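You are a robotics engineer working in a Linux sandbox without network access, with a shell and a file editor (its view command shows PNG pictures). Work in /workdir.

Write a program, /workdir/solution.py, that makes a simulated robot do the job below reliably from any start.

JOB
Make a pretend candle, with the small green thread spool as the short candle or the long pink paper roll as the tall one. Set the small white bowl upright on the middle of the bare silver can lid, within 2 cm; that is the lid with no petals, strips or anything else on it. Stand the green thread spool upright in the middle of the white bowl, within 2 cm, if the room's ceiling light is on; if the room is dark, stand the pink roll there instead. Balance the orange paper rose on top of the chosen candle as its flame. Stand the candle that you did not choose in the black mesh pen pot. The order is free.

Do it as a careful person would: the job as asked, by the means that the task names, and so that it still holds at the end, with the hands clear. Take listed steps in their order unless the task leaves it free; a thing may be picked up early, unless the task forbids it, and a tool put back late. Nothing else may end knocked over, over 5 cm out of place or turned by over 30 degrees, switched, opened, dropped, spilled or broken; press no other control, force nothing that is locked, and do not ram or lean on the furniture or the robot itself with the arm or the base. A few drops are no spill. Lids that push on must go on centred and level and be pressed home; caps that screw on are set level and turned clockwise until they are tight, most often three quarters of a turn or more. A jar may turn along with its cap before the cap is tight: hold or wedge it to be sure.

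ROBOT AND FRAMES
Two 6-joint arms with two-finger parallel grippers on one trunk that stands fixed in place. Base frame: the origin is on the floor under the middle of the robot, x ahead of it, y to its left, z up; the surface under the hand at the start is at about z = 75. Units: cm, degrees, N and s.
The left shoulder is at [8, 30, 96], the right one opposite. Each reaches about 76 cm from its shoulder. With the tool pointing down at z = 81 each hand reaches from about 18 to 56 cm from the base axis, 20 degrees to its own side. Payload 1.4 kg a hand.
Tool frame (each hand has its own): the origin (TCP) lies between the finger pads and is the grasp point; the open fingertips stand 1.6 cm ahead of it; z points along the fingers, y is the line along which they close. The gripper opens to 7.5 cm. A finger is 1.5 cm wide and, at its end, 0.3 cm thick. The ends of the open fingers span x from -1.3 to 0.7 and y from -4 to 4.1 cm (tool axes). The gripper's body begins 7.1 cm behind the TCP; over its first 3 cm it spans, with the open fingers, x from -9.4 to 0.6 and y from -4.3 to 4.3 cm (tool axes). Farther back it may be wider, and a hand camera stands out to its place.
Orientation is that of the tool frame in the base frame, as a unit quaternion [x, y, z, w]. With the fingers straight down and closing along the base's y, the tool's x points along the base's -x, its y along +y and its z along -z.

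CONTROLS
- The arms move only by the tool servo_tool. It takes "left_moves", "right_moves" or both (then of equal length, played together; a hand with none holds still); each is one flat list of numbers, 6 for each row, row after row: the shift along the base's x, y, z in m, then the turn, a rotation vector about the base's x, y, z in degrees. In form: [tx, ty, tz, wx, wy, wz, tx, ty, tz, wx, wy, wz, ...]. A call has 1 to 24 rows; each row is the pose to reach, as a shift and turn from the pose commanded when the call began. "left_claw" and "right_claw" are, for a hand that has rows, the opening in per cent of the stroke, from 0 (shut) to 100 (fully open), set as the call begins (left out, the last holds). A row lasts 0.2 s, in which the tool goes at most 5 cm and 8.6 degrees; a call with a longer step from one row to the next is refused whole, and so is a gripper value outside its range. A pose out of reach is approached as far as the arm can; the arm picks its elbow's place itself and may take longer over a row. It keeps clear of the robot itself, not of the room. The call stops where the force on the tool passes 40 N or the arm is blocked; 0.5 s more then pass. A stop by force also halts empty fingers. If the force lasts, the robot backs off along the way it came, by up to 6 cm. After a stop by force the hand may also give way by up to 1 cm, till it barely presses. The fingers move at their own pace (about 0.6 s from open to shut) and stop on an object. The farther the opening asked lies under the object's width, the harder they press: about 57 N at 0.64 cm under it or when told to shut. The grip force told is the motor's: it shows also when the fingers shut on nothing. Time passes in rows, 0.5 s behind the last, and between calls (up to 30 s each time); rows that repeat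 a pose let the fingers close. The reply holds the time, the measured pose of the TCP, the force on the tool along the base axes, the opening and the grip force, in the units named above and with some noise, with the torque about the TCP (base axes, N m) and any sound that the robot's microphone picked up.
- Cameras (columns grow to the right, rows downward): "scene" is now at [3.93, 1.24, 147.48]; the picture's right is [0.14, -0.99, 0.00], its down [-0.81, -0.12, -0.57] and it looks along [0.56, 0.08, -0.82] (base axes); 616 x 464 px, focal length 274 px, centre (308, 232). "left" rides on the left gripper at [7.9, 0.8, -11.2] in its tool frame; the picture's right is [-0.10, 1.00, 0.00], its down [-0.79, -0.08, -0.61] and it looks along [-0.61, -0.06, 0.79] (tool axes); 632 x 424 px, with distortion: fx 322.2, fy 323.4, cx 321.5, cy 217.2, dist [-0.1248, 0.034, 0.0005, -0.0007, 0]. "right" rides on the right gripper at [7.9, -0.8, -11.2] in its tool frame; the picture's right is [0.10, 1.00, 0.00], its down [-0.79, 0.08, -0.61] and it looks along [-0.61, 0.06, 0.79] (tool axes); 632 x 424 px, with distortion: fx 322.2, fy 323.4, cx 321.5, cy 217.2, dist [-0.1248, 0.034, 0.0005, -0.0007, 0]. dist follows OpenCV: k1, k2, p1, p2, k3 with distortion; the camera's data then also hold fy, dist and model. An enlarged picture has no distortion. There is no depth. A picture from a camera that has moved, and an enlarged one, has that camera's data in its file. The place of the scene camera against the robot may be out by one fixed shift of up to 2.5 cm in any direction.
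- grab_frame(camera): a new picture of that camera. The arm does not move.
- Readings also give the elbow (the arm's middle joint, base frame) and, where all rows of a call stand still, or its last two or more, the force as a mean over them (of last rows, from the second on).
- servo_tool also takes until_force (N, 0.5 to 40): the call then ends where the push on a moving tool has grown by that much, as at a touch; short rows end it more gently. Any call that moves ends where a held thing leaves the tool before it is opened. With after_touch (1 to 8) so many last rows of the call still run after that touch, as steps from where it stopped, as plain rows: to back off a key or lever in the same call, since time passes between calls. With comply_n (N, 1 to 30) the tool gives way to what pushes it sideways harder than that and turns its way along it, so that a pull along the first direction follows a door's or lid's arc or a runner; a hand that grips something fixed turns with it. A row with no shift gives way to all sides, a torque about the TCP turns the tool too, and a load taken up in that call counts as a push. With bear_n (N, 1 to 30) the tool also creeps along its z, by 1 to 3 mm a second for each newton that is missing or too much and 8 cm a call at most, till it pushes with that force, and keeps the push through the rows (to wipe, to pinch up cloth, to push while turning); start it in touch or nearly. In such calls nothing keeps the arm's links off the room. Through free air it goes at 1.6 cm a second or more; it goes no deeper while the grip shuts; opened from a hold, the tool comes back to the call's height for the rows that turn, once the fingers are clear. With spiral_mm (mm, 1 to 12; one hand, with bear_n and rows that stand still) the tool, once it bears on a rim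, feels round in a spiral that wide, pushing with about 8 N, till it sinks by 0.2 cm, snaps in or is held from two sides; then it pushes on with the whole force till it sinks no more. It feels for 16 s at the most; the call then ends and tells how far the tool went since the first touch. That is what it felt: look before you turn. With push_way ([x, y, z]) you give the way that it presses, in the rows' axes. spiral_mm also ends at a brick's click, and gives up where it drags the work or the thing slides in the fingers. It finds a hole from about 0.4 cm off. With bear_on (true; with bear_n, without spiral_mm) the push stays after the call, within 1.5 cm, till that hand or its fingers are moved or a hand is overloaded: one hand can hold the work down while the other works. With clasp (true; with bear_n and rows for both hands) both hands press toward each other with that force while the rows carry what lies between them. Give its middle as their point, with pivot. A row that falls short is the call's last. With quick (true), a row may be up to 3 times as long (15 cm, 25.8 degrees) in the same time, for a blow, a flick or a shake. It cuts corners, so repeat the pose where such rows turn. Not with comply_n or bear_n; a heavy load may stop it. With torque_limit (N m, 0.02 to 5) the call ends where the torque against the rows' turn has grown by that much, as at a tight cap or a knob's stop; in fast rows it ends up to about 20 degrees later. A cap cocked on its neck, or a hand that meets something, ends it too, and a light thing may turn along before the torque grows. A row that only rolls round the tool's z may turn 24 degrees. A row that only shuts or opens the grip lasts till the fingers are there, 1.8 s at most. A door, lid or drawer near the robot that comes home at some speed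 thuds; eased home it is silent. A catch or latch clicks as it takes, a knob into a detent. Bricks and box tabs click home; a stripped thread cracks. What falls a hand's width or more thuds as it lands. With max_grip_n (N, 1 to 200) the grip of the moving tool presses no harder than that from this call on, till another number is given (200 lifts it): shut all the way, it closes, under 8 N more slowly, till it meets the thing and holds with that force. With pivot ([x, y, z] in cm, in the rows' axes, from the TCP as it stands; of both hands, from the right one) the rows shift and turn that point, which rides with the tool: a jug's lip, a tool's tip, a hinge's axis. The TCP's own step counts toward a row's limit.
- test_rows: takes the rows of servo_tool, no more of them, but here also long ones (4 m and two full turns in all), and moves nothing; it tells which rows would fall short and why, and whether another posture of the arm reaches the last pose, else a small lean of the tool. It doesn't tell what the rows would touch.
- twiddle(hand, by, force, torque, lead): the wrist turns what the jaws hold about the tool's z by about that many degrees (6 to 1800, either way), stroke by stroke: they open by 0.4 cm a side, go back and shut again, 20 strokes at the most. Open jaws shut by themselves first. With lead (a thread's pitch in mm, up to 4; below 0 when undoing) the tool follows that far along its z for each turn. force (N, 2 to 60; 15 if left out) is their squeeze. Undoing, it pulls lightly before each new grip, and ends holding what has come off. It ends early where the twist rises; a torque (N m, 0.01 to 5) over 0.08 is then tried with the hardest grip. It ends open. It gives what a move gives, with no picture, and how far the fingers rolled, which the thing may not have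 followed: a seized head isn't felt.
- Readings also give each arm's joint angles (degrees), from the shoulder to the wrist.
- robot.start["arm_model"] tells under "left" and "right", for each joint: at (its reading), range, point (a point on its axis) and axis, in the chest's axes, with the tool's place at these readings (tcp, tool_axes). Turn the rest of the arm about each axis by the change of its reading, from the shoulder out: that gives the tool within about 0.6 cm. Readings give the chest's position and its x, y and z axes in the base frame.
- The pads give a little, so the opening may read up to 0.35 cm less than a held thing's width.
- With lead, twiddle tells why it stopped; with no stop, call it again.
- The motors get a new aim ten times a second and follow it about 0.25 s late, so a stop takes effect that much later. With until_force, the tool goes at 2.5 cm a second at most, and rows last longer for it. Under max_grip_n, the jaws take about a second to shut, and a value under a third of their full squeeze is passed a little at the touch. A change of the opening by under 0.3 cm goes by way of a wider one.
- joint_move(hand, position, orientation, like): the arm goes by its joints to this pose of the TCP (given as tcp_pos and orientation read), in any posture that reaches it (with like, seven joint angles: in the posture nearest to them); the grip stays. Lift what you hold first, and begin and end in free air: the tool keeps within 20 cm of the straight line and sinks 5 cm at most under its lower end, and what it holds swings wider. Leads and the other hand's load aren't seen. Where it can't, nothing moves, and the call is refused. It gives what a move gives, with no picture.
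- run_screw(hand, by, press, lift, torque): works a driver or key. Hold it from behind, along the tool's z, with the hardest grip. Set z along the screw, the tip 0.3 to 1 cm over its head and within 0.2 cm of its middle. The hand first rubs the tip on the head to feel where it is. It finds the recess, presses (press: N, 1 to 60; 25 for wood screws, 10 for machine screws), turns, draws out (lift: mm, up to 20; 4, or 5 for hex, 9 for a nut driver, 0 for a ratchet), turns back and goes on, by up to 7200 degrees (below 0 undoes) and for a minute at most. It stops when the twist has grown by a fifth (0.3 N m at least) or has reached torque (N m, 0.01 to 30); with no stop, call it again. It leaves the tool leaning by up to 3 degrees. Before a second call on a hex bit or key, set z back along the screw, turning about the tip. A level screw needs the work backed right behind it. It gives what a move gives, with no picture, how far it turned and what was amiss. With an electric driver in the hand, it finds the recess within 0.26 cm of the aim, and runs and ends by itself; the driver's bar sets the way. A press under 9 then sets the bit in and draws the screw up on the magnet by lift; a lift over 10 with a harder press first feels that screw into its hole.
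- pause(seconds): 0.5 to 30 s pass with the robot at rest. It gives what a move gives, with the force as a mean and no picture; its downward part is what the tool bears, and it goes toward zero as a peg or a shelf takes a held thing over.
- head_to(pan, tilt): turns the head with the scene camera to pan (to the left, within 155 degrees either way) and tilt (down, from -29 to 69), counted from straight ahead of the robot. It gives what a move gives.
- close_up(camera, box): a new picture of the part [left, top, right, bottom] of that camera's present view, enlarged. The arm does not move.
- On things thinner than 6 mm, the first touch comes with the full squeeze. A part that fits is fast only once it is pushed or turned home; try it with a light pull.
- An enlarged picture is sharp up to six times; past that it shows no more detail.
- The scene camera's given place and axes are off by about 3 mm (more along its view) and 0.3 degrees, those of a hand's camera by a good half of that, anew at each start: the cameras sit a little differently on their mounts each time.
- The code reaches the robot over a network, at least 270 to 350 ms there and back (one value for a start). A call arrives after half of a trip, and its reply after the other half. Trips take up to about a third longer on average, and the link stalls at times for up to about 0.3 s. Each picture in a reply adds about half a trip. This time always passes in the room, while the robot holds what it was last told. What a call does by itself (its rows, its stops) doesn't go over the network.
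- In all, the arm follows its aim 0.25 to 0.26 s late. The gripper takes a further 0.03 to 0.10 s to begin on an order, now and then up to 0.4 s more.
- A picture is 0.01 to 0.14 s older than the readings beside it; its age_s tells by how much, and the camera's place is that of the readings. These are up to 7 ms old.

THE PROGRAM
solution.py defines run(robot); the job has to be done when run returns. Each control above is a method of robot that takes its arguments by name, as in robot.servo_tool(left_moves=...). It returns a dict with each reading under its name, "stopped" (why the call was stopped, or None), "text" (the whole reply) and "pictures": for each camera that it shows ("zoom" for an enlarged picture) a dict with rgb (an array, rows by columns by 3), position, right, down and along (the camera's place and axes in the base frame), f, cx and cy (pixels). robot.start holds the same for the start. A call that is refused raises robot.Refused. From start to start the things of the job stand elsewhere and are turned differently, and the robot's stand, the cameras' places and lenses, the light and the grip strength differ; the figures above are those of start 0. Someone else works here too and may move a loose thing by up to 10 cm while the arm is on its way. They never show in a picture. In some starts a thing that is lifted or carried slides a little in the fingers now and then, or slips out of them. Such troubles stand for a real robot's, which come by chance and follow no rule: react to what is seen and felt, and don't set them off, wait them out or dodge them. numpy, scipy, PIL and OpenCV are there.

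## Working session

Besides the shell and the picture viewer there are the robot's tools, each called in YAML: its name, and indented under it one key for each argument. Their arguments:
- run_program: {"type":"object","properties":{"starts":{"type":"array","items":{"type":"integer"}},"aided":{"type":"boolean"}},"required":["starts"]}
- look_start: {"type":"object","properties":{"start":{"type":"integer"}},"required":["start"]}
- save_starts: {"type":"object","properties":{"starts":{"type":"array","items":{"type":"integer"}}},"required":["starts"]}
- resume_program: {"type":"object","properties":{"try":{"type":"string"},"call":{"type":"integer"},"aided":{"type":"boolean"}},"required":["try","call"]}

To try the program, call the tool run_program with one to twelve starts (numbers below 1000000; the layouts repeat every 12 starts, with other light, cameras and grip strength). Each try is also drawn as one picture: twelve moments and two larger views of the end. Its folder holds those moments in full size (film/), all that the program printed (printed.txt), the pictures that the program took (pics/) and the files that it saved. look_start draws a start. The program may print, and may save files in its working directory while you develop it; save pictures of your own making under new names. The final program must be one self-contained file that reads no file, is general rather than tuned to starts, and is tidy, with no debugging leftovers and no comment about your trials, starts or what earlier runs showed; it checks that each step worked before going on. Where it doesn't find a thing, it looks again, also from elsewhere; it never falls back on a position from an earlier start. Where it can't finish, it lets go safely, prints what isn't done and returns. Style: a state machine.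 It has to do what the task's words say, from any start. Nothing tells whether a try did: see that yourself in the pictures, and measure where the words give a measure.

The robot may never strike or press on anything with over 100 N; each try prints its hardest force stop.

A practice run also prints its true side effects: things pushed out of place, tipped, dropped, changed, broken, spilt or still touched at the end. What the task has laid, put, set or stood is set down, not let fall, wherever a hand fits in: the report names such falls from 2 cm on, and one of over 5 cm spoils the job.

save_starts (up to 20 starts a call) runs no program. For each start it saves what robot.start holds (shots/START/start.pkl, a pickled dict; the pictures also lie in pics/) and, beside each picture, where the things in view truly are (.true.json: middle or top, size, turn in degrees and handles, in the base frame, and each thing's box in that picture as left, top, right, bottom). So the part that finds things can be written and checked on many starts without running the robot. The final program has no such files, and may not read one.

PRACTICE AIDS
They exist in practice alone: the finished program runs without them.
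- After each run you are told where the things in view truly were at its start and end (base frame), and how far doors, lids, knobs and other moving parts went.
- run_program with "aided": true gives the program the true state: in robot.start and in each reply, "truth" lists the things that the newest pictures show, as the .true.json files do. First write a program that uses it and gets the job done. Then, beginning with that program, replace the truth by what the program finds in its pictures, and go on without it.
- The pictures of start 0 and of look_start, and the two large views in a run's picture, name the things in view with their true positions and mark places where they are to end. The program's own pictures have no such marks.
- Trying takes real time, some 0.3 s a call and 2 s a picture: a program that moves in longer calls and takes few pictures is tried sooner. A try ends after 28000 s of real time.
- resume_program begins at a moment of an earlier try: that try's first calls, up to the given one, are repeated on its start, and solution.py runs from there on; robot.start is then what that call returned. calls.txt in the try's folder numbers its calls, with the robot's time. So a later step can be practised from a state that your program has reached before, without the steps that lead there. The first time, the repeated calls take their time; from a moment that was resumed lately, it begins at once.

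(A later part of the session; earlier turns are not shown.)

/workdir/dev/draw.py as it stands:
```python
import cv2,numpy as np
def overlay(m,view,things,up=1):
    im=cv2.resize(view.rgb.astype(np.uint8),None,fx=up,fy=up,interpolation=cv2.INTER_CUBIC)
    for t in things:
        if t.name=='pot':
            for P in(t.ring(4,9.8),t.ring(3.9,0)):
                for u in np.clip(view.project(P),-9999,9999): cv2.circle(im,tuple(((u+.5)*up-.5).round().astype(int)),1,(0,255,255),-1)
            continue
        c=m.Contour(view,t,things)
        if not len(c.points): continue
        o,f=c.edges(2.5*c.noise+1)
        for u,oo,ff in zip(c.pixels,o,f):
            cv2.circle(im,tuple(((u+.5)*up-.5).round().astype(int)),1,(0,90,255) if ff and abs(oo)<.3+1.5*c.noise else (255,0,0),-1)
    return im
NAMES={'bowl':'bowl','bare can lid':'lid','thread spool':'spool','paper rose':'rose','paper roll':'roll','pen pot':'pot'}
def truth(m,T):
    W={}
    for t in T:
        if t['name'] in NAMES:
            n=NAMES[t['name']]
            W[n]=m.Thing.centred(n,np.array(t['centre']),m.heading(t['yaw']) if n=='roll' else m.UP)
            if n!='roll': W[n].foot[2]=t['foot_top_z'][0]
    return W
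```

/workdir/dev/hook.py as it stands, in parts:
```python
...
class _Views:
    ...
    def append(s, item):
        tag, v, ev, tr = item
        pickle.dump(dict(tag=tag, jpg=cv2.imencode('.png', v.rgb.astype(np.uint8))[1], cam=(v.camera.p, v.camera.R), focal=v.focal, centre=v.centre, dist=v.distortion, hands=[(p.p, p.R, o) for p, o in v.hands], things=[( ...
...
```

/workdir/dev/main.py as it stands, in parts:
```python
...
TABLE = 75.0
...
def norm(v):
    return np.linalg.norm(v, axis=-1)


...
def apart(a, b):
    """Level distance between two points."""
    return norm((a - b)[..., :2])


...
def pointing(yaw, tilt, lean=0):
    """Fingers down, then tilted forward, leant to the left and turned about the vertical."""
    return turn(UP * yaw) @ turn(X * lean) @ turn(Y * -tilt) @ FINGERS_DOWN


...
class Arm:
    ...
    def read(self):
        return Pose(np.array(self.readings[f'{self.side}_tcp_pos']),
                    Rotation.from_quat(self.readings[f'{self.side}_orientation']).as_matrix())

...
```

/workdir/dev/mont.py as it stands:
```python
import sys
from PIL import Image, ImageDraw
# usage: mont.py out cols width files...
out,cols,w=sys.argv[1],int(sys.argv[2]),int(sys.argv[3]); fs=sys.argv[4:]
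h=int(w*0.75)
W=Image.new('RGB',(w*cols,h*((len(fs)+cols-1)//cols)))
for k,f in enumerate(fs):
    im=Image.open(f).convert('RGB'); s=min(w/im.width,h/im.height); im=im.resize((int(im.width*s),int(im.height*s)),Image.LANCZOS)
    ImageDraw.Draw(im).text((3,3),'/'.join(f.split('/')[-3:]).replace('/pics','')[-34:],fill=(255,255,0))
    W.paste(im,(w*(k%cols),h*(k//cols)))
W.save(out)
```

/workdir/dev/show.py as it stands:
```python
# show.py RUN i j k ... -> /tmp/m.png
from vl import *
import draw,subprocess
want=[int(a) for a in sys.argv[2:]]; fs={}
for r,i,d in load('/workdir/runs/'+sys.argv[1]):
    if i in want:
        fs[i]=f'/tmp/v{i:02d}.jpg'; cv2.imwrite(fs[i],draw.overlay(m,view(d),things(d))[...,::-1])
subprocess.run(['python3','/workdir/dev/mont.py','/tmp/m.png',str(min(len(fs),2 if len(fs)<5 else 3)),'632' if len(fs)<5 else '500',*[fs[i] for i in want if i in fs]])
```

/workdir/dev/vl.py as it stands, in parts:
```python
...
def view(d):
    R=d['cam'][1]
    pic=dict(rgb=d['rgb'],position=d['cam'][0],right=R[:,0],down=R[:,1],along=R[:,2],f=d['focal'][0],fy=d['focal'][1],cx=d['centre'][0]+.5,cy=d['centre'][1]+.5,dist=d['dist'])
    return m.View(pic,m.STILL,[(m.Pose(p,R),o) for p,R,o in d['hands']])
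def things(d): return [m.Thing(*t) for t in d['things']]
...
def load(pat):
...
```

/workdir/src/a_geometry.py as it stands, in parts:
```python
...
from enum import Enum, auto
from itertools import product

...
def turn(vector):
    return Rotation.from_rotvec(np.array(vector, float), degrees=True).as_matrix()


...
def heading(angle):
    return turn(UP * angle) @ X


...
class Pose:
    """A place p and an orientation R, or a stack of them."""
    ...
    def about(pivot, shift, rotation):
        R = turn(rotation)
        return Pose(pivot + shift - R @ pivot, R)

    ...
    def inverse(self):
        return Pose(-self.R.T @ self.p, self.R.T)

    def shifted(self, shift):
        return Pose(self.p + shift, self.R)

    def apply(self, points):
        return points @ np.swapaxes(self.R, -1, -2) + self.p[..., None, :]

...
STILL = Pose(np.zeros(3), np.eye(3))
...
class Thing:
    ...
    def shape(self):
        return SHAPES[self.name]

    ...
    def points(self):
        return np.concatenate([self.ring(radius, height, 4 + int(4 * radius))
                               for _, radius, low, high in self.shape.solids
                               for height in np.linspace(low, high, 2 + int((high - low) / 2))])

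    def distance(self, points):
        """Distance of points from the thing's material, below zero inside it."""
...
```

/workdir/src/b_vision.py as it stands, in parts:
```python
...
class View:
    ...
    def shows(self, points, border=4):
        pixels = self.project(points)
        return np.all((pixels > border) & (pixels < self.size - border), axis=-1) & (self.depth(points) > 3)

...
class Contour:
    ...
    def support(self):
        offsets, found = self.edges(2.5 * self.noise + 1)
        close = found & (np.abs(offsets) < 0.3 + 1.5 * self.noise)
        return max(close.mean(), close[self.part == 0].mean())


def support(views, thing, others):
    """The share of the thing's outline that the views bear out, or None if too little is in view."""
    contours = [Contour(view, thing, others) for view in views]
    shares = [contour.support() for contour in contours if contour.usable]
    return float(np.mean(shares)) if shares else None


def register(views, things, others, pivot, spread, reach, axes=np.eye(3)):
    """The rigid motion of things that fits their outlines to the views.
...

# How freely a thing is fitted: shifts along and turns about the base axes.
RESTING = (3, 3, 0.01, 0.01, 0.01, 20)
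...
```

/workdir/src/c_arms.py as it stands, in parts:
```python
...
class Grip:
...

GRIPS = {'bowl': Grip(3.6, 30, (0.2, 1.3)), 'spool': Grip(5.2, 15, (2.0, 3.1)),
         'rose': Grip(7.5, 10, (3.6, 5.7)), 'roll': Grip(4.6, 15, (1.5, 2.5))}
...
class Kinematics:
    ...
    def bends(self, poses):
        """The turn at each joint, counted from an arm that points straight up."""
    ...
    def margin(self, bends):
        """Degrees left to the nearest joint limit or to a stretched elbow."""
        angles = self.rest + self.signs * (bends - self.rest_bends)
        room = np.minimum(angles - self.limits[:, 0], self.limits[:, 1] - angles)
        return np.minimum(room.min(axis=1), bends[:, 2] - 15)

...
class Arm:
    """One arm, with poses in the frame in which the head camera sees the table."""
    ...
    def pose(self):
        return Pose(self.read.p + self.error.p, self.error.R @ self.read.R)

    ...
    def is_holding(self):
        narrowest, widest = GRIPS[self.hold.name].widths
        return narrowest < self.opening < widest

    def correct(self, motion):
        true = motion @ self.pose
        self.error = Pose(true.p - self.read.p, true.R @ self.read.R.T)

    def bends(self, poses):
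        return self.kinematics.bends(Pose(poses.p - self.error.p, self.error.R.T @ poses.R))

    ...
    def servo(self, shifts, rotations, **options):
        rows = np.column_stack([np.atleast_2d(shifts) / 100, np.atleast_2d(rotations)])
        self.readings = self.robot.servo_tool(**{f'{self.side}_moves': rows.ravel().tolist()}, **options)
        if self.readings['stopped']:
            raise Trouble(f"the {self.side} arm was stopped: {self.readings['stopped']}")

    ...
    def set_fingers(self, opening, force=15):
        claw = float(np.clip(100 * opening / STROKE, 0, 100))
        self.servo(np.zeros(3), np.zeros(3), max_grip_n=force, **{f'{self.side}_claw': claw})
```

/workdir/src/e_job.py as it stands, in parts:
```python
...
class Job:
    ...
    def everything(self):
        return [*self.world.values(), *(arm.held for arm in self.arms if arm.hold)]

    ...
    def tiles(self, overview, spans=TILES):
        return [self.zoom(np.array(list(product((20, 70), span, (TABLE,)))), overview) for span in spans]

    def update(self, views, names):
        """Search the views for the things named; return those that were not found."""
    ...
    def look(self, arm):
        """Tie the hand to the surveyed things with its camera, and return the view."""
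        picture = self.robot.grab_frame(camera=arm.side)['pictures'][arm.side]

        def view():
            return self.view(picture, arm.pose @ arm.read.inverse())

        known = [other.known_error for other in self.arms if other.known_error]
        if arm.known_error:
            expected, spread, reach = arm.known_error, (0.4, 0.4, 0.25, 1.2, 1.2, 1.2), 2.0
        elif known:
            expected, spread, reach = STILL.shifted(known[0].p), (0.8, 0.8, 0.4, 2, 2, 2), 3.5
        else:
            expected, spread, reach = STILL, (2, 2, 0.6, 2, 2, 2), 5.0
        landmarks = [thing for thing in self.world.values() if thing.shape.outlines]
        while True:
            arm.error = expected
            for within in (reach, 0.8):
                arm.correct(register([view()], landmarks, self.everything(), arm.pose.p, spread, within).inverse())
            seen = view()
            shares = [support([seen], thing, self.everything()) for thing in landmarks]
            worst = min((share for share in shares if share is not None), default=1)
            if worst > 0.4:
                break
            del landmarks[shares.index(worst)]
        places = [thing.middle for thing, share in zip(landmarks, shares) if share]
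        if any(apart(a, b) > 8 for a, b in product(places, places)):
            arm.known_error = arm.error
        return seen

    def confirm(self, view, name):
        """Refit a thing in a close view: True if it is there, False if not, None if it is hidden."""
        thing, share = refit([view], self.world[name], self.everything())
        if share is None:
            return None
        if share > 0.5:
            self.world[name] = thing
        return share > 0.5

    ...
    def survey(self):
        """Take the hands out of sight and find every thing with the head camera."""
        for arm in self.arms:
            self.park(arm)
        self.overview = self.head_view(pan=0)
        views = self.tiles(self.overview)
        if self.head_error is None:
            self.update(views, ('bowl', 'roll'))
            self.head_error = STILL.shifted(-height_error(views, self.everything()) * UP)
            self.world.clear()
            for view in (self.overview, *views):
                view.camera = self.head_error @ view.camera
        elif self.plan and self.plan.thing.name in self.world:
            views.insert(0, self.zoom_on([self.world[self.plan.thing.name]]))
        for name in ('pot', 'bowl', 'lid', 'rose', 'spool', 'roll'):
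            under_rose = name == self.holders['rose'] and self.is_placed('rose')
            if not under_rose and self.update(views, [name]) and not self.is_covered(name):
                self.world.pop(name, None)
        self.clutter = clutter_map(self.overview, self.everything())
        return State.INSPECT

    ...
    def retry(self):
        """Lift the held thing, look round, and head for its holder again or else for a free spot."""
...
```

```bash
cd /workdir; grep -n -A8 '^GRASP' runs/015_start11006/dev.txt | sed -n 20,110p | cut -c1-200; grep -v '^    #' runs/015_start11006/dev.txt | cut -c1-220 | sed -n 96,150p
```

```text
--
133:GRASP #104 t=192.8
134-    #105 l 2 [ 0.28 -0.29 -1.22] [-0.  0. -0.] -> [48.78 -2.99 77.45] F [ 1. -0.  0.] w 4.17  
135-    #106 l 1 [ 0.32 -0.31  0.21] [-1. -1. -0.] -> [49.2  -3.32 77.58] F [-6.  6.  1.] w 4.17  
136-    #107 l 1 [0. 0. 0.] [0. 0. 0.] -> [49.25 -3.31 77.6 ] F [-5.  3.  1.] w 1.62  
137-  TROUBLE grasp the spool is not in the fingers
138-RECOVER #107 t=197.9
139-    #108 l 1 [0. 0. 0.] [0. 0. 0.] -> [49.25 -3.31 77.6 ] F [-4.  3.  0.] w 1.62  
140-    #109 l 1 [0. 0. 0.] [0. 0. 0.] -> [49.24 -3.31 77.6 ] F [-2.  3.  2.] w 5.05  
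141-    #110 l 4 [-0.68  0.78  3.86] [ 0. -0. -0.] -> [48.61 -2.72 80.55] F [ 6. -4. -1.] w 5.2  
--
171:GRASP #138 t=265.6
172-    #139 l 2 [ 0.36 -0.28 -1.47] [-0. -0.  0.] -> [49.29 -2.86 77.65] F [ 2. -2. -1.] w 4.21  
173-    #140 l 1 [0. 0. 0.] [0. 0. 0.] -> [49.53 -3.07 77.66] F [-3.  2.  2.] w 1.62  
174-  TROUBLE grasp the spool is not in the fingers
175-RECOVER #140 t=269.9
176-    #141 l 1 [0. 0. 0.] [0. 0. 0.] -> [49.54 -3.09 77.68] F [-2.  1.  2.] w 1.62  
177-    #142 l 1 [0. 0. 0.] [0. 0. 0.] -> [49.52 -3.09 77.68] F [-3.  1.  1.] w 5.15  
178-    #143 l 4 [-0.69  0.82  3.85] [ 0.  0. -0.] -> [48.71 -2.24 80.48] F [ 2. -2. -2.] w 5.2  
179-    #144 l 1 [ 0.12 -0.03  1.05] [-1. -1. -0.] -> [48.72 -2.19 81.41] F [ 5. -3. -1.] w 5.2  
--
209:GRASP #172 t=338.0
210-    #173 l 2 [ 0.24 -0.47 -1.45] [ 0.  0. -0.] -> [49.05 -3.27 77.46] F [-7.  6.  2.] w 4.18  
211-    #174 l 1 [0. 0. 0.] [0. 0. 0.] -> [49.27 -3.43 77.62] F [-2.  1.  2.] w 1.62  
212-  TROUBLE grasp the spool is not in the fingers
213-RECOVER #174 t=342.1
214-    #175 l 1 [0. 0. 0.] [0. 0. 0.] -> [49.27 -3.43 77.62] F [-2.  2.  0.] w 1.62  
215-    #176 l 1 [0. 0. 0.] [0. 0. 0.] -> [49.31 -3.45 77.64] F [-2.  1.  2.] w 5.09  
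216-    #177 l 4 [-0.69  0.8   3.86] [ 0.  0. -0.] -> [48.59 -2.74 80.37] F [ 4. -3. -3.] w 5.18  
217-    #178 l 2 [0.03 0.09 1.13] [-0. -1. -0.] -> [48.48 -2.51 81.25] F [ 6. -5. -2.] w 5.18  
--
252:GRASP #211 t=415.9
253-    #212 l 2 [ 0.32 -0.3  -1.2 ] [-0. -0. -0.] -> [49.   -3.54 78.38] F [-3.  2.  2.] w 4.29  
254-    #213 l 1 [-0.16  0.14 -0.78] [ 0.  1. -0.] -> [48.79 -3.36 77.32] F [-8.  6.  2.] w 4.29  
255-    #214 l 1 [ 0.05 -0.04  0.28] [-0. -0. -0.] -> [49.   -3.34 77.52] F [ 1. -1.  0.] w 4.29  
256-    #215 l 1 [0. 0. 0.] [0. 0. 0.] -> [48.99 -3.63 77.66] F [ 5. -4.  0.] w 1.57  
257-  TROUBLE grasp the spool is not in the fingers
258-RECOVER #215 t=422.1
259-    #216 l 1 [0. 0. 0.] [0. 0. 0.] -> [48.99 -3.6  77.62] F [ 1. -2.  0.] w 1.57  
260-    #217 l 1 [0. 0. 0.] [0. 0. 0.] -> [48.94 -3.54 77.58] F [-3.  3.  1.] w 5.07  
--
293:GRASP #247 t=490.4
294-    #248 l 2 [ 0.01 -0.27 -1.39] [0. 0. 0.] -> [48.27 -3.21 77.67] F [-9.  6.  3.] w 4.22  
295-    #249 l 1 [0. 0. 0.] [0. 0. 0.] -> [48.45 -3.28 77.63] F [-3.  2.  1.] w 1.58  
296-  TROUBLE grasp the spool is not in the fingers
297-RECOVER #249 t=494.4
298-    #250 l 1 [0. 0. 0.] [0. 0. 0.] -> [48.45 -3.28 77.63] F [-1.  1.  2.] w 1.58  
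299-    #251 l 1 [0. 0. 0.] [0. 0. 0.] -> [48.53 -3.26 77.66] F [-2.  2.  1.] w 5.14  
300-    #252 l 4 [-0.68  0.79  3.86] [0. 0. 0.] -> [47.94 -2.69 80.58] F [ 2. -1. -2.] w 5.18  
301-SURVEY #252 t=498.3
--
331:GRASP #280 t=557.8
332-    #281 l 2 [ 0.24 -0.51 -1.29] [-0. -0.  0.] -> [49.36 -2.9  77.92] F [-6.  4.  3.] w 4.27  
333-    #282 l 1 [-0.26  0.12 -0.37] [ 0.  0. -0.] -> [49.38 -3.   77.84] F [-2.  0.  2.] w 4.27  
334-    #283 l 1 [-0.28  0.22 -0.29] [ 0.  0. -0.] -> [49.42 -3.04 77.72] F [ 3. -1.  2.] w 4.27  
335-    #284 l 1 [-0.32  0.26 -0.17] [ 1.  1. -0.] -> [49.41 -3.04 77.7 ] F [ 0. -0.  2.] w 4.27  
336-    #285 l 1 [-0.31  0.26 -0.15] [1. 1. 0.] -> [49.39 -3.04 77.66] F [-5.  4.  2.] w 4.27  
337-    #286 l 1 [0. 0. 0.] [0. 0. 0.] -> [48.87 -2.53 77.29] F [-4.  3.  3.] w 1.61  
338-  TROUBLE grasp the spool is not in the fingers
339-RECOVER #286 t=566.1
  world 42 missing [] pot[-0.45  1.6   0.  ]t0/0 lid[-0.37  1.6  -0.  ]t0/0 rose[-0.45  1.43  0.  ]t0/0 roll[-0.43  1.42  0.  ]t90/0 bowl[-0.4  1.5  0. ]t0/0 spool[ 0.05  1.47 -0.75]t90/90
INSPECT #186 t=359.7
  look 44 err [-0.73  1.21  0.28] [ 2.   2.4 -3.8] {'roll': 1.0, 'bowl': 1.0}
  triangulate 45 ('spool[-0.43  1.48 -0.05]t90/90', array([48.37, -2.52, 77.25]), array([-0.65,  0.76, -0.  ])) {'name': 'thread spool', 'centre': [48.8, -4.0, 77.3], 'size': [2.8, 2.8, 4.3], 'yaw': -139.0, 'tilt': 90, '
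DECIDE #197 t=392.6
  plan spool None left [42.   5.  76.4] [0.5  0.87 0.  ] pick [48.37 -2.52 77.89] [ 0.33 -0.38 -0.87]
APPROACH #197 t=392.6
  look 47 err [-0.66  0.83  0.38] [-1.7 -2.8 -0.7] {'lid': 0.82, 'rose': 1.0, 'bowl': 1.0, 'spool': 0.91}
  confirm True spool[-0.44  1.53 -0.05]t90/90 
  look 48 err [-0.49  0.98  0.29] [-1.7 -2.5 -0.5] {'lid': 0.85, 'rose': 1.0, 'bowl': 1.0, 'spool': 0.84}
  confirm True spool[-0.45  1.57 -0.05]t90/90 
GRASP #211 t=415.9
  TROUBLE grasp the spool is not in the fingers
RECOVER #215 t=422.1
SURVEY #219 t=427.0
  lost ['lid']
  world 50 missing [] pot[-0.45  1.6   0.  ]t0/0 lid[-0.37  1.6  -0.  ]t0/0 rose[-0.45  1.43  0.  ]t0/0 roll[-0.43  1.42  0.  ]t90/0 bowl[-0.45  1.5   0.  ]t0/0 spool[ 0.07  1.44 -0.75]t90/90
INSPECT #227 t=439.5
  look 52 err [-0.71  1.13  0.28] [ 1.8  2.6 -3.9] {'roll': 1.0, 'bowl': 1.0}
  triangulate 53 ('spool[-0.4   1.46 -0.05]t90/90', array([47.8 , -2.54, 77.25]), array([-0.64,  0.76, -0.  ])) {'name': 'thread spool', 'centre': [48.2, -4.0, 77.3], 'size': [2.8, 2.8, 4.3], 'yaw': -140.0, 'tilt': 90, '
DECIDE #238 t=472.0
  plan spool None left [47.  10.  76.4] [0.87 0.5  0.  ] pick [47.8  -2.54 77.89] [ 0.32 -0.38 -0.87]
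APPROACH #238 t=472.0
  look 55 err [-0.68  0.8   0.37] [-1.6 -2.6 -0.6] {'lid': 1.0, 'rose': 1.0, 'bowl': 1.0, 'spool': 0.91}
  confirm True spool[-0.39  1.5  -0.05]t90/90 
  look 56 err [-0.64  0.82  0.31] [-1.5 -2.5 -0.7] {'lid': 1.0, 'rose': 1.0, 'bowl': 1.0, 'spool': 0.87}
  confirm True spool[-0.4   1.53 -0.05]t90/90 
GRASP #247 t=490.4
  TROUBLE grasp the spool is not in the fingers
RECOVER #249 t=494.4
SURVEY #252 t=498.3
  lost ['lid']
  world 58 missing [] pot[-0.45  1.6   0.  ]t0/0 lid[-0.37  1.6  -0.  ]t0/0 rose[-0.46  1.44  0.  ]t0/0 roll[-0.43  1.41  0.  ]t90/0 bowl[-0.43  1.55  0.  ]t0/0 spool[-0.43  1.48 -0.05]t90/90
INSPECT #260 t=510.8
  look 60 err [-0.75  1.07  0.27] [ 1.4  2.7 -4. ] {'roll': 1.0, 'bowl': 1.0}
  triangulate 61 ('spool[-0.46  1.46 -0.05]t90/90', array([48.44, -2.04, 77.25]), array([-0.65,  0.76, -0.  ])) {'name': 'thread spool', 'centre': [48.9, -3.5, 77.3], 'size': [2.8, 2.8, 4.3], 'yaw': -139.0, 'tilt': 90, '
DECIDE #271 t=539.2
  plan spool None left [47.  10.  76.4] [0.87 0.5  0.  ] pick [48.44 -2.04 77.89] [ 0.33 -0.38 -0.87]
APPROACH #271 t=539.2
  look 63 err [-0.7   0.83  0.43] [-1.4 -2.7 -0.6] {'lid': 1.0, 'rose': 1.0, 'bowl': 1.0, 'spool': 0.91}
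  confirm True spool[-0.47  1.52 -0.05]t90/90 
  look 64 err [-0.69  0.85  0.34] [-1.3 -2.9 -0.6] {'lid': 1.0, 'rose': 1.0, 'bowl': 1.0, 'spool': 0.87}
  confirm True spool[-0.49  1.57 -0.05]t90/90 
GRASP #280 t=557.8
  TROUBLE grasp the spool is not in the fingers
RECOVER #286 t=566.1
SURVEY #290 t=571.2
  lost ['bowl']
  lost ['spool']
  world 66 missing ['bowl', 'spool'] pot[-0.45  1.6   0.  ]t0/0 lid[-0.49  1.53 -0.  ]t0/0 rose[-0.45  1.44  0.  ]t0/0 roll[-0.43  1.42  0.  ]t90/0
INSPECT #298 t=583.5
  look 68 err [-0.42  1.02  0.28] [ 2.7  1.2 -5.3] {'lid': 1.0, 'rose': 1.0}
  triangulate 69 None {'name': 'bowl', 'centre': [26.4, 44.9, 100.7], 'size': [10.0, 9.8, 3.7], 'yaw': 67.0, 'tilt': 13, 'foot_top_z': [97.4, 104.1]}
SEARCH #307 t=604.7
  lost ['bowl', 'spool']
```

```bash
cd /workdir/dev; python3 show.py 015_start11006 21 24 32 40
```

```text
(no output)
```

View /tmp/m.png

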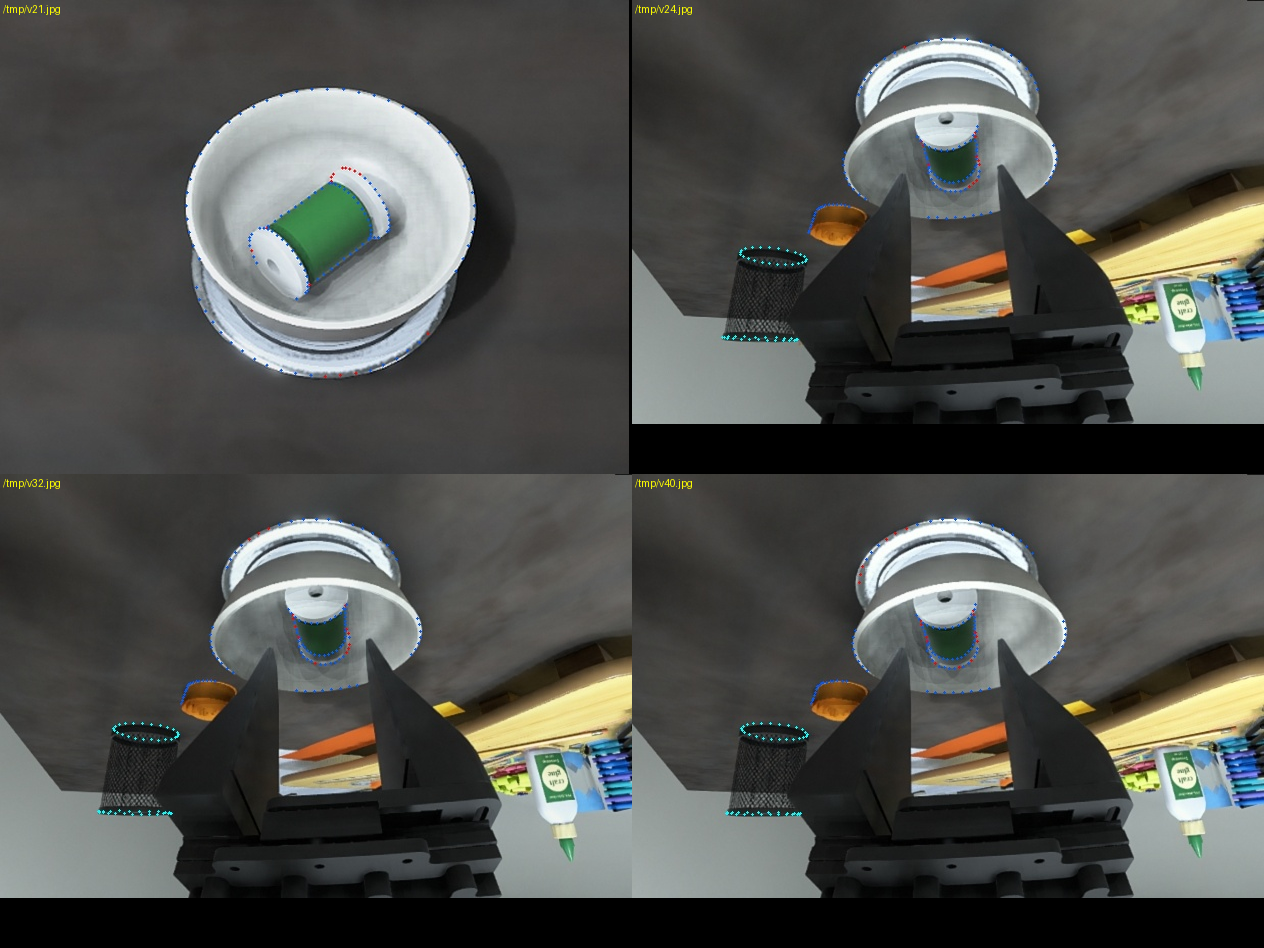

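```bash
cd /workdir; cp -r src src_v2; python3 - <<'E'
import re,glob,numpy as np
np.set_printoptions(suppress=True,precision=2,linewidth=200)
D=[];R=[];F=[]
for f in sorted(glob.glob('runs/01[2345]_*/dev.txt')):
    if '17009' in f: continue
    side=None; last={}; 
    for l in open(f):
        m=re.match(r'    #\d+ ([lr]) ',l)
        if m: side=m.group(1)
        m=re.match(r'  look \d+ err \[(.*?)\] \[(.*?)\]',l)
        if m:
            p=np.array(m.group(1).split(),float); r=np.array(m.group(2).split(),float)
            if side in last: D.append(p-last[side][0]); R.append(r-last[side][1])
            else: F.append(np.r_[p,r])
            last[side]=(p,r)
D,R,F=map(np.array,(D,R,F))
print(len(D),'dp pct',np.percentile(np.linalg.norm(D,axis=1),[50,90,99,100]),'dr',np.percentile(np.linalg.norm(R,axis=1),[50,90,99,100]))
print(len(F),'first p',np.percentile(np.linalg.norm(F[:,:3],axis=1),[50,90,100]),F.std(0),'r',np.percentile(np.linalg.norm(F[:,3:],axis=1),[50,90,100]))
E
ls runs | sed 's/_.*//' | uniq -c; du -sh runs; df -h /workdir | tail -1
```

```text
721 dp pct [0.19 0.7  2.13 2.77] dr [0.57 1.93 4.47 6.15]
64 first p [1.6  2.18 3.11] [1.08 1.16 0.42 1.8  1.6  2.1 ] r [2.4  5.   6.94]
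      1 002
     12 009
      1 010
      4 011
      7 012
     12 013
      6 014
      8 015
2.2G	runs
/dev/vda        252G  3.8G   78G   5% /
```

```bash
cd /workdir; python3 - <<'E'
p='src/b_vision.py'; s=open(p).read()
s=s.replace('''# How freely a thing is fitted:''','''def landmark_motion(view, landmarks, others, pivot, spread, reach):
    """The motion that brings the landmarks to where the view shows them, and the ones that bear it out.

    Any of them may have been moved since it was surveyed, so each is also left out in turn.
    """
    fixed = [other for other in others if all(other is not thing for thing in landmarks)]
    landmarks = [thing for thing in landmarks if view.shows(thing.points(), -20 * reach).any()]
    best_score, best = -np.inf, None
    for chosen in (landmarks, [], *combinations(landmarks, max(len(landmarks) - 1, 0))):
        motion = register([view], chosen, others, pivot, spread, reach)
        moved = [thing.moved(motion) for thing in landmarks]
        shares = [support([view], thing, moved + fixed) or 0 for thing in moved]
        score = np.sum(np.square(shares)) - (norm(motion.apply(pivot[None])[0] - pivot) / (0.75 * reach)) ** 2
        if score > best_score:
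            best_score, best = score, (motion, [thing for thing, share in zip(moved, shares) if share > 0.4])
    motion, borne_out = best
    return register([view], borne_out, others, pivot, spread, 0.8) @ motion, borne_out


# How freely a thing is fitted:''')
open(p,'w').write(s)
p='src/a_geometry.py'; s=open(p).read()
s=s.replace('from itertools import product','from itertools import combinations, product'); open(p,'w').write(s)
E
cat dev/build.sh; sh dev/build.sh
cat > dev/t_look.py <<'E'
# offline test of the hand registration with one landmark displaced
from vl import *
import time,copy,collections
rng=np.random.default_rng(int(sys.argv[1])); part=int(sys.argv[1])%2
def old(v,landmarks,others,pivot,spread,reach):
    landmarks=list(landmarks); fixed=[o for o in others if all(o is not t for t in landmarks)]; every=list(landmarks)
    while True:
        mo=m.STILL
        for w in (reach,.8): mo=m.register([v],[t.moved(mo) for t in landmarks],others,pivot,spread,w)@mo
        sh=[m.support([v],t.moved(mo),[e.moved(mo) for e in every]+fixed) for t in landmarks]
        worst=min((s for s in sh if s is not None),default=1)
        if worst>.4: return mo,[t for t,s in zip(landmarks,sh) if s]
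        del landmarks[sh.index(worst)]
res=collections.defaultdict(list); n=0
for r,i,d in load('/workdir/runs/01[23]_*'):
    if d['tag']!='look': continue
    n+=1
    if n%6!=part*3 and i>3: continue
    if i<=3 and n%2!=part: continue
    v0=view(d); ev=things(d)
    hand=min(v0.hands,key=lambda h:m.norm(h[0].p-v0.eye))
    held=[t for t in ev if hand[1]<5.6 and t.distance(hand[0].p[None])[0]<.6]
    lm=[t for t in ev if t.shape.outlines and not any(t is h for h in held)]
    vis=[t for t in lm if (m.support([v0],t,ev) or 0)>.5]
    if not vis: continue
    near=min(vis,key=lambda t:m.norm(t.middle-hand[0].p))
    for kind,spread,reach in (('first',(1.5,1.5,.6,2,2,2),5.),('known',(.4,.4,.25,1.2,1.2,1.2),2.)):
        if kind=='first' and i>3 and n%12>5: continue
        if kind=='first':
            p=rng.normal(size=3); p=p/m.norm(p)*2.5*rng.random()**.33*(1,1,0)+rng.normal(size=3)*.35; rot=rng.normal(size=3)*2
        else: p=rng.normal(size=3)*.35; rot=rng.normal(size=3)*1.3
        E=m.Pose.about(hand[0].p,p,rot)   # believed = E @ true
        v=copy.copy(v0); v.camera=E@v0.camera; v.hands=[(E@hand[0],hand[1])]; pivot=v.hands[0][0].p
        for moved in (0,1):
            dist=rng.uniform(2,10)*moved; sft=m.STILL.shifted(m.heading(rng.uniform(0,360))*dist)
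            L=[t.moved(sft) if t is near else t for t in lm]
            others=L+[h.moved(E) for h in held]+[t for t in ev if t.name=='pot']
            for nm,f in (('old',old),('new',m.landmark_motion)):
                t0=time.process_time()
                mo,b=f(v,L,others,pivot,(2,2,.6,2,2,2) if (nm,kind)==('old','first') else spread,reach)
                got=mo.inverse()@v.hands[0][0]
                e=m.norm(got.p-hand[0].p)
                used=any(t.name==near.name for t in b)
                res[kind,moved,nm].append((e,used,len(b),len(vis),dist,time.process_time()-t0,i))
                if nm=='new' and (e>1.5 and used or not moved and (e>.8 or not used)): print(r,i,kind,near.name,'d',round(dist,1),'e',round(e,2),[t.name for t in b],[t.name for t in vis],p,rot,flush=True)
for k in sorted(res):
    a=np.array(res[k],float); print(k,len(a),'e',np.percentile(a[:,0],[50,90,99]),'near used',a[:,1].mean().round(2),'used&e>1.5',((a[:,1]>0)&(a[:,0]>1.5)).sum(),'>3.5',((a[:,0]>3.5)).sum(),'t',a[:,5].mean().round(2))
E
cd dev; (OMP_NUM_THREADS=1 timeout 560 python3 t_look.py 0 > /tmp/l0.txt 2>&1 &  OMP_NUM_THREADS=1 timeout 560 python3 t_look.py 1 > /tmp/l1.txt 2>&1; wait); cat /tmp/l0.txt /tmp/l1.txt
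```

```text
cd /workdir; cat src/*.py > dev/main.py
if [ "$1" = dev ]; then cat dev/main.py dev/hook.py $2 > solution.py; fi
if [ "$1" = final ]; then cp dev/main.py solution.py; fi
012_start7 60 first lid d 0.0 e 1.38 ['roll', 'rose'] ['lid', 'roll'] [-1.35  0.11 -0.37] [-0.69 -0.01  1.54]
012_start9 23 first rose d 0.0 e 1.44 ['rose'] ['rose'] [-0.81  0.68 -0.14] [-1.76  2.95 -0.1 ]
('first', 0, 'new') 19 e [0.07 0.56 1.43] near used 0.95 used&e>1.5 0 >3.5 0 t 0.67
('first', 0, 'old') 19 e [0.06 0.47 1.36] near used 1.0 used&e>1.5 1 >3.5 0 t 0.33
('first', 1, 'new') 19 e [0.4  1.85 3.75] near used 0.0 used&e>1.5 0 >3.5 1 t 0.6
('first', 1, 'old') 19 e [0.55 2.81 3.18] near used 0.16 used&e>1.5 3 >3.5 0 t 0.49
('known', 0, 'new') 38 e [0.07 0.39 0.71] near used 1.0 used&e>1.5 0 >3.5 0 t 0.62
('known', 0, 'old') 38 e [0.06 0.26 0.72] near used 1.0 used&e>1.5 0 >3.5 0 t 0.32
('known', 1, 'new') 38 e [0.31 0.78 0.94] near used 0.0 used&e>1.5 0 >3.5 0 t 0.57
('known', 1, 'old') 38 e [0.3  0.77 1.89] near used 0.03 used&e>1.5 1 >3.5 0 t 0.51
012_start7 6 first rose d 0.0 e 1.12 ['lid', 'roll', 'rose'] ['lid', 'roll', 'rose'] [ 1.17 -1.27 -0.1 ] [ 1.   -1.3  -0.48]
012_start9 8 first lid d 2.8 e 2.87 ['lid', 'rose'] ['lid', 'rose'] [-1.77 -0.25  0.36] [-1.34  1.08  0.23]
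013_start14 8 known lid d 0.0 e 0.81 ['lid'] ['lid'] [ 0.2  -0.56  0.54] [ 2.98 -1.    0.07]
('first', 0, 'new') 21 e [0.07 0.25 1.05] near used 1.0 used&e>1.5 0 >3.5 0 t 0.67
('first', 0, 'old') 21 e [0.07 0.22 1.05] near used 1.0 used&e>1.5 0 >3.5 0 t 0.33
('first', 1, 'new') 21 e [0.49 1.35 2.79] near used 0.05 used&e>1.5 1 >3.5 0 t 0.63
('first', 1, 'old') 21 e [1.06 4.3  7.6 ] near used 0.33 used&e>1.5 7 >3.5 4 t 0.52
('known', 0, 'new') 42 e [0.08 0.26 0.7 ] near used 1.0 used&e>1.5 0 >3.5 0 t 0.63
('known', 0, 'old') 42 e [0.07 0.26 0.7 ] near used 1.0 used&e>1.5 0 >3.5 0 t 0.33
('known', 1, 'new') 42 e [0.37 0.75 1.03] near used 0.02 used&e>1.5 0 >3.5 0 t 0.59
('known', 1, 'old') 42 e [0.38 0.77 1.02] near used 0.02 used&e>1.5 0 >3.5 0 t 0.5
```

```bash
cd /workdir/dev; ls ../runs/*/views.pkl | wc -l; sed -i "s#load('/workdir/runs/01\[23\]_\*')#load('/workdir/runs/01[2345]_*')#; s/if d\['tag'\]!='look': continue/if d['tag']!='look' or '17009' in r or i>45: continue/; s/if n%6!=part\*3 and i>3: continue/if n%8!=part*4+1 and i>3: continue/" t_look.py; (OMP_NUM_THREADS=1 timeout 570 python3 t_look.py 2 > /tmp/l0.txt 2>&1 &  OMP_NUM_THREADS=1 timeout 570 python3 t_look.py 3 > /tmp/l1.txt 2>&1; wait); cat /tmp/l0.txt /tmp/l1.txt
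```

```text
30
014_start15005 15 first bowl d 8.8 e 3.71 ['bowl', 'rose'] ['bowl', 'rose'] [0.1  2.07 0.31] [-2.24 -1.68  3.75]
015_start18010 16 first lid d 0.0 e 0.95 ['lid', 'rose'] ['lid', 'rose'] [0.41 1.42 0.33] [ 2.82 -0.95  1.01]
015_start19011 28 first roll d 5.1 e 4.32 ['roll'] ['roll'] [-1.39  0.79  0.22] [ 0.32 -0.33  1.69]
('first', 0, 'new') 45 e [0.02 0.33 0.83] near used 1.0 used&e>1.5 0 >3.5 0 t 0.8
('first', 0, 'old') 45 e [0.03 0.32 0.82] near used 1.0 used&e>1.5 0 >3.5 0 t 0.35
('first', 1, 'new') 45 e [0.46 1.3  4.05] near used 0.04 used&e>1.5 2 >3.5 2 t 0.75
('first', 1, 'old') 45 e [0.43 3.42 7.96] near used 0.16 used&e>1.5 7 >3.5 4 t 0.54
('known', 0, 'new') 61 e [0.06 0.22 0.58] near used 1.0 used&e>1.5 0 >3.5 0 t 0.72
('known', 0, 'old') 61 e [0.07 0.21 0.48] near used 1.0 used&e>1.5 0 >3.5 0 t 0.33
('known', 1, 'new') 61 e [0.3  0.65 0.92] near used 0.0 used&e>1.5 0 >3.5 0 t 0.68
('known', 1, 'old') 61 e [0.28 0.69 1.97] near used 0.0 used&e>1.5 0 >3.5 0 t 0.53
012_start5 29 first roll d 6.6 e 2.78 ['roll', 'spool', 'rose'] ['lid', 'roll', 'spool', 'rose'] [-0.24  0.09 -0.34] [-1.6   0.09  1.28]
012_start8 30 known lid d 0.0 e 0.74 ['spool'] ['lid'] [ 0.25  0.67 -0.07] [-0.12 -0.18  1.59]
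012_start9 28 first lid d 3.9 e 3.96 ['lid', 'rose'] ['lid', 'rose'] [1.38 0.49 0.64] [-1.79  3.69 -0.16]
013_start15 29 first roll d 2.4 e 2.61 ['roll'] ['roll'] [-0.47  1.04 -0.55] [-2.55  1.28 -0.81]
('first', 0, 'new') 40 e [0.04 0.46 0.5 ] near used 1.0 used&e>1.5 0 >3.5 0 t 0.78
('first', 0, 'old') 40 e [0.03 0.48 0.52] near used 1.0 used&e>1.5 0 >3.5 0 t 0.35
('first', 1, 'new') 40 e [0.36 1.65 3.5 ] near used 0.08 used&e>1.5 3 >3.5 1 t 0.76
('first', 1, 'old') 40 e [0.78 3.65 5.37] near used 0.35 used&e>1.5 14 >3.5 6 t 0.53
('known', 0, 'new') 59 e [0.07 0.21 0.6 ] near used 0.98 used&e>1.5 0 >3.5 0 t 0.72
('known', 0, 'old') 59 e [0.07 0.18 0.59] near used 0.98 used&e>1.5 0 >3.5 0 t 0.35
('known', 1, 'new') 59 e [0.31 0.69 1.08] near used 0.03 used&e>1.5 0 >3.5 0 t 0.68
('known', 1, 'old') 59 e [0.29 0.69 1.47] near used 0.03 used&e>1.5 1 >3.5 0 t 0.58
```

```bash
cd /workdir; python3 - <<'E'
p='src/e_job.py'; s=open(p).read()
a=s.index("        known = [other.known_error for"); b=s.index("    def confirm(")
s=s[:a]+'''        latest = arm.error
        known = [other.known_error for other in self.arms if other.known_error]
        if arm.known_error:
            arm.error, spread, reach = arm.known_error, (0.4, 0.4, 0.25, 1.2, 1.2, 1.2), 2.0
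        elif known:
            arm.error, spread, reach = STILL.shifted(known[0].p), (0.8, 0.8, 0.4, 2, 2, 2), 3.5
        else:
            arm.error, spread, reach = STILL, (1.5, 1.5, 0.6, 2, 2, 2), 5.0
        landmarks = [thing for thing in self.world.values() if thing.shape.outlines]
        motion, borne_out = landmark_motion(view(), landmarks, self.everything(), arm.pose.p, spread, reach)
        arm.correct(motion.inverse())
        if not borne_out:
            arm.error = latest
        elif any(apart(a.middle, b.middle) > 8 for a, b in combinations(borne_out, 2)):
            arm.known_error = arm.error
        return view()

'''+s[b:]
s=s.replace('''        for arm in self.arms:
            if arm.hold:
                grip = GRIPS[arm.hold.name]
                arm.set_fingers(0, grip.force)
                if arm.is_holding():
                    return self.retry()
                arm.hold = None
                arm.set_fingers(grip.opening)
            if arm.pose.p[2] < TABLE + 10:
''','''        for arm in self.arms:
            arm.known_error = None
        for arm in self.arms:
            if arm.hold:
                with suppress(Trouble):
                    arm.set_fingers(0, GRIPS[arm.hold.name].force)
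                if arm.is_holding():
                    return self.retry()
                arm.hold = None
                arm.set_fingers(self.plan.opening)
            if arm.pose.p[2] < TABLE + 10:
''')
s=s.replace('''        views = self.tiles(self.overview)
        self.update(views, [name for name in self.world if name == 'pot'])
        lost = self.update([*views, self.look(arm)], [name for name in self.world if name != 'pot'])
''','''        lost = self.update(self.tiles(self.overview), list(self.world))
        view = self.look(arm)
        lost = [name for name in lost if name == 'pot' or self.update([view], [name])]
''')
open(p,'w').write(s)
p='src/c_arms.py'; s=open(p).read()
s=s.replace("'spool': Grip(5.2, 15, (2.0, 3.1))","'spool': Grip(5.2, 15, (1.3, 3.1))"); open(p,'w').write(s)
E
sh dev/build.sh; cat > /tmp/t.py <<'E'
import sys; sys.path.insert(0,'/workdir/dev')
from vl import *
st,_=pickle.load(open('/workdir/runs/015_start11006/servo.pkl','rb'))
class R: start=st
arm=m.Arm(R,'left')
for p,y,t in [((27,44,101),25,15),((20,58,106),25,15),((20,58,101),60,15),((24,52,101),45,15),((22,55,101),60,15),((44,28,104),-15,10),((44,8,104),-15,10),((42,28,99),-15,10),((42,8,99),-15,10),((40,28,100),-15,15),((40,8,100),-25,15)]:
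    P=m.Pose(np.array(p,float),m.pointing(y,t)); b=arm.bends(P[None]); print(p,y,t,b[0].round(),arm.kinematics.margin(b))
E
python3 /tmp/t.py; grep -n -B6 'did not get' runs/015_start11006/dev.txt | cut -c1-170 | head -30; grep -v '^    #' runs/015_start12012/dev.txt | cut -c1-240 | tail -22
```

```text
(27, 44, 101) 25 15 [ 34.  -8.  91. -97.  -2.  -8.] [19.25]
(20, 58, 106) 25 15 [ 63.   9.  62. -83.  -9. -38.] [4.27]
(20, 58, 101) 60 15 [ 63.   5.  78. -98.  -1.  -3.] [19.76]
(24, 52, 101) 45 15 [ 51.  -1.  84. -98.  -1.  -6.] [19.93]
(22, 55, 101) 60 15 [ 57.   1.  82. -98.   1.   3.] [19.99]
(44, 28, 104) -15 10 [ -3.  29.  39. -78.  -2. -11.] [-0.18]
(44, 8, 104) -15 10 [-30.  52.   0. -62.   3.  14.] [-16.21]
(42, 28, 99) -15 10 [ -4.  20.  64. -94.  -2. -11.] [15.48]
(42, 8, 99) -15 10 [-31.  37.  38. -85.   3.  16.] [6.68]
(40, 28, 100) -15 15 [ -3.  11.  73. -99.  -3. -11.] [20.88]
(40, 8, 100) -25 15 [-33.  26.  53. -94.   2.   8.] [15.81]
365-    #320 l 23 [ 24.75 -30.72  -2.36] [ -1.   5. -40.] -> [ 41.68  38.66 104.8 ] F [-2.  0. -2.] w 4.97  
366-    #321 l 11 [  3.01 -11.51  -1.14] [  0.   3. -10.] -> [ 43.05  33.04 103.94] F [-9.  1. -6.] w 4.97  
367-    #322 l 6 [ 1.64 -5.89 -0.28] [-0.  2. -5.] -> [ 43.38  31.33 103.64] F [-5.  1. -3.] w 4.97  
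368-    #323 l 4 [ 1.31 -4.18  0.02] [-0.  2. -4.] -> [ 43.64  30.39 103.53] F [-3. -0. -2.] w 4.97  
369-    #324 l 4 [ 1.05 -3.24  0.13] [-0.  2. -3.] -> [ 43.87  29.84 103.41] F [-3.  1. -1.] w 4.97  
370-    #325 l 3 [ 0.82 -2.69  0.25] [-0.  2. -2.] -> [ 43.9   29.1  103.28] F [-5.  1. -4.] w 4.97  
371:  TROUBLE search the left hand did not get to its place
--
393-    #354 l 23 [ 24.73 -30.65  -2.3 ] [ -1.   5. -40.] -> [ 42.8   36.1  104.38] F [-4.  0. -3.] w 4.99  
394-    #355 l 9 [ 1.89 -8.95 -0.72] [-0.  3. -8.] -> [ 43.47  32.42 103.86] F [-4.  1. -2.] w 4.99  
395-    #356 l 5 [ 1.22 -5.27 -0.2 ] [-0.  2. -4.] -> [ 43.72  31.48 103.73] F [-5.  0. -2.] w 4.99  
396-    #357 l 4 [ 0.97 -4.33 -0.07] [-0.  2. -3.] -> [ 43.76  30.73 103.57] F [-3. -1. -2.] w 4.99  
397-    #358 l 4 [ 0.93 -3.58  0.09] [-0.  2. -3.] -> [ 43.84  30.   103.46] F [-5. -0. -4.] w 4.99  
398-    #359 l 3 [ 0.85 -2.85  0.2 ] [-0.  2. -2.] -> [ 44.04  29.22 103.24] F [-6.  1. -3.] w 4.99  
399:  TROUBLE search the left hand did not get to its place
--
420-    #387 l 23 [ 24.61 -30.75  -2.41] [ -1.   5. -40.] -> [ 41.66  38.7  104.73] F [-4.  1. -3.] w 5.01  
421-    #388 l 11 [  3.03 -11.55  -1.07] [  0.   3. -10.] -> [ 43.06  32.45 103.92] F [-4.  0. -2.] w 5.01  
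422-    #389 l 5 [ 1.63 -5.3  -0.26] [-0.  2. -5.] -> [ 43.47  31.51 103.76] F [ 1. -0. -0.] w 5.01  
423-    #390 l 5 [ 1.22 -4.36 -0.1 ] [-0.  2. -4.] -> [ 43.53  30.8  103.6 ] F [-5.  0. -3.] w 5.01  
424-    #391 l 4 [ 1.16 -3.65  0.06] [-0.  2. -3.] -> [ 43.76  30.06 103.42] F [-4.  0. -4.] w 5.01  
425-    #392 l 3 [ 0.93 -2.91  0.24] [-0.  2. -3.] -> [ 43.89  29.17 103.26] F [-4.  1. -3.] w 5.01  
426:  TROUBLE search the left hand did not get to its place
--
448-    #421 l 23 [ 24.78 -30.91  -2.14] [ -1.   5. -40.] -> [ 41.31  39.74 104.85] F [-1.  0. -0.] w 5.06  
449-    #422 l 12 [  3.38 -12.59  -1.19] [ -0.   3. -11.] -> [ 42.92  34.32 104.13] F [5. 1. 2.] w 5.06  
450-    #423 l 7 [ 1.77 -7.17 -0.47] [-0.  2. -6.] -> [ 43.13  32.56 104.05] F [-4.  0. -2.] w 5.06  
451-    #424 l 6 [ 1.56 -5.41 -0.39] [-0.  2. -5.] -> [ 43.46  31.   103.76] F [-2.  1. -2.] w 5.06  
452-    #425 l 4 [ 1.23 -3.85 -0.1 ] [-0.  2. -3.] -> [ 43.56  30.17 103.69] F [-1.  1. -1.] w 5.06  
453-    #426 l 3 [ 1.13 -3.02 -0.03] [-0.  2. -3.] -> [ 43.73  29.34 103.34] F [-6.  1. -3.] w 5.06  
  look 33 err [-0.76 -1.38 -0.17] [ 1.1  1.1 -0.7] {'lid': 1.0, 'roll': 0.99, 'bowl': 1.0, 'spool': 0.88}
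  confirm True roll[-1.09 -1.29  0.  ]t90/0 
  look 34 err [-0.89 -1.36 -0.03] [ 0.4  0.9 -0.7] {'lid': 0.71, 'roll': 0.99, 'bowl': 1.0}
  confirm True roll[-1.09 -1.29  0.  ]t90/0 
GRASP #143 t=266.8
  look 36 err [-0.89 -1.36 -0.03] [ 0.4  0.9 -0.7] {'roll': 0.77}
  load [-4.75 -0.1   3.85] [ 0.87  0.   -0.5 ] roll[-0.86 -1.31  0.09]t90/1 0.9148936170212766
CARRY #148 t=273.4
AIM #153 t=287.5
  confirm True pot[-1.3  -1.35  0.  ]t0/0 roll[-1.02 -1.22  0.08]t6/96
  confirm True pot[-1.3  -1.35  0.  ]t0/0 roll[-0.87 -1.32  0.01]t1/90
SET_DOWN #159 t=293.8
  touch True [-0.02  0.    0.  ]
RELEASE #178 t=313.6
SURVEY #181 t=318.8
  lost ['bowl']
  world 39 missing [] pot[-1.3  -1.35  0.  ]t0/0 lid[-1.11 -1.18 -0.  ]t0/0 bowl[-1.12 -1.27  0.  ]t0/0 spool[-1.04 -1.19  0.  ]t0/0 rose[-1.08 -1.16 -0.02]t80/87 roll[-0.8  -1.38 -0.  ]t1/90
INSPECT #188 t=326.8
  look 44 err [-1.08 -0.94 -0.23] [-1.4  1.1 -0.5] {'bowl': 1.0, 'spool': 0.88}
  triangulate 45 ('rose[-1.07 -1.18 -0.04]t81/87', array([48.73,  6.42, 78.36]), array([-0.03,  0.99,  0.16])) {'name': 'paper rose', 'centre': [49.8, 7.6, 78.4], 'size': [5.2, 5.2, 2.4], 'yaw': 0.0, 'tilt': 87, 'foot_top_z': [75.2, 81.6]}
DECIDE #202 t=365.0
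MAXRSS MB 202 cpu 60
```

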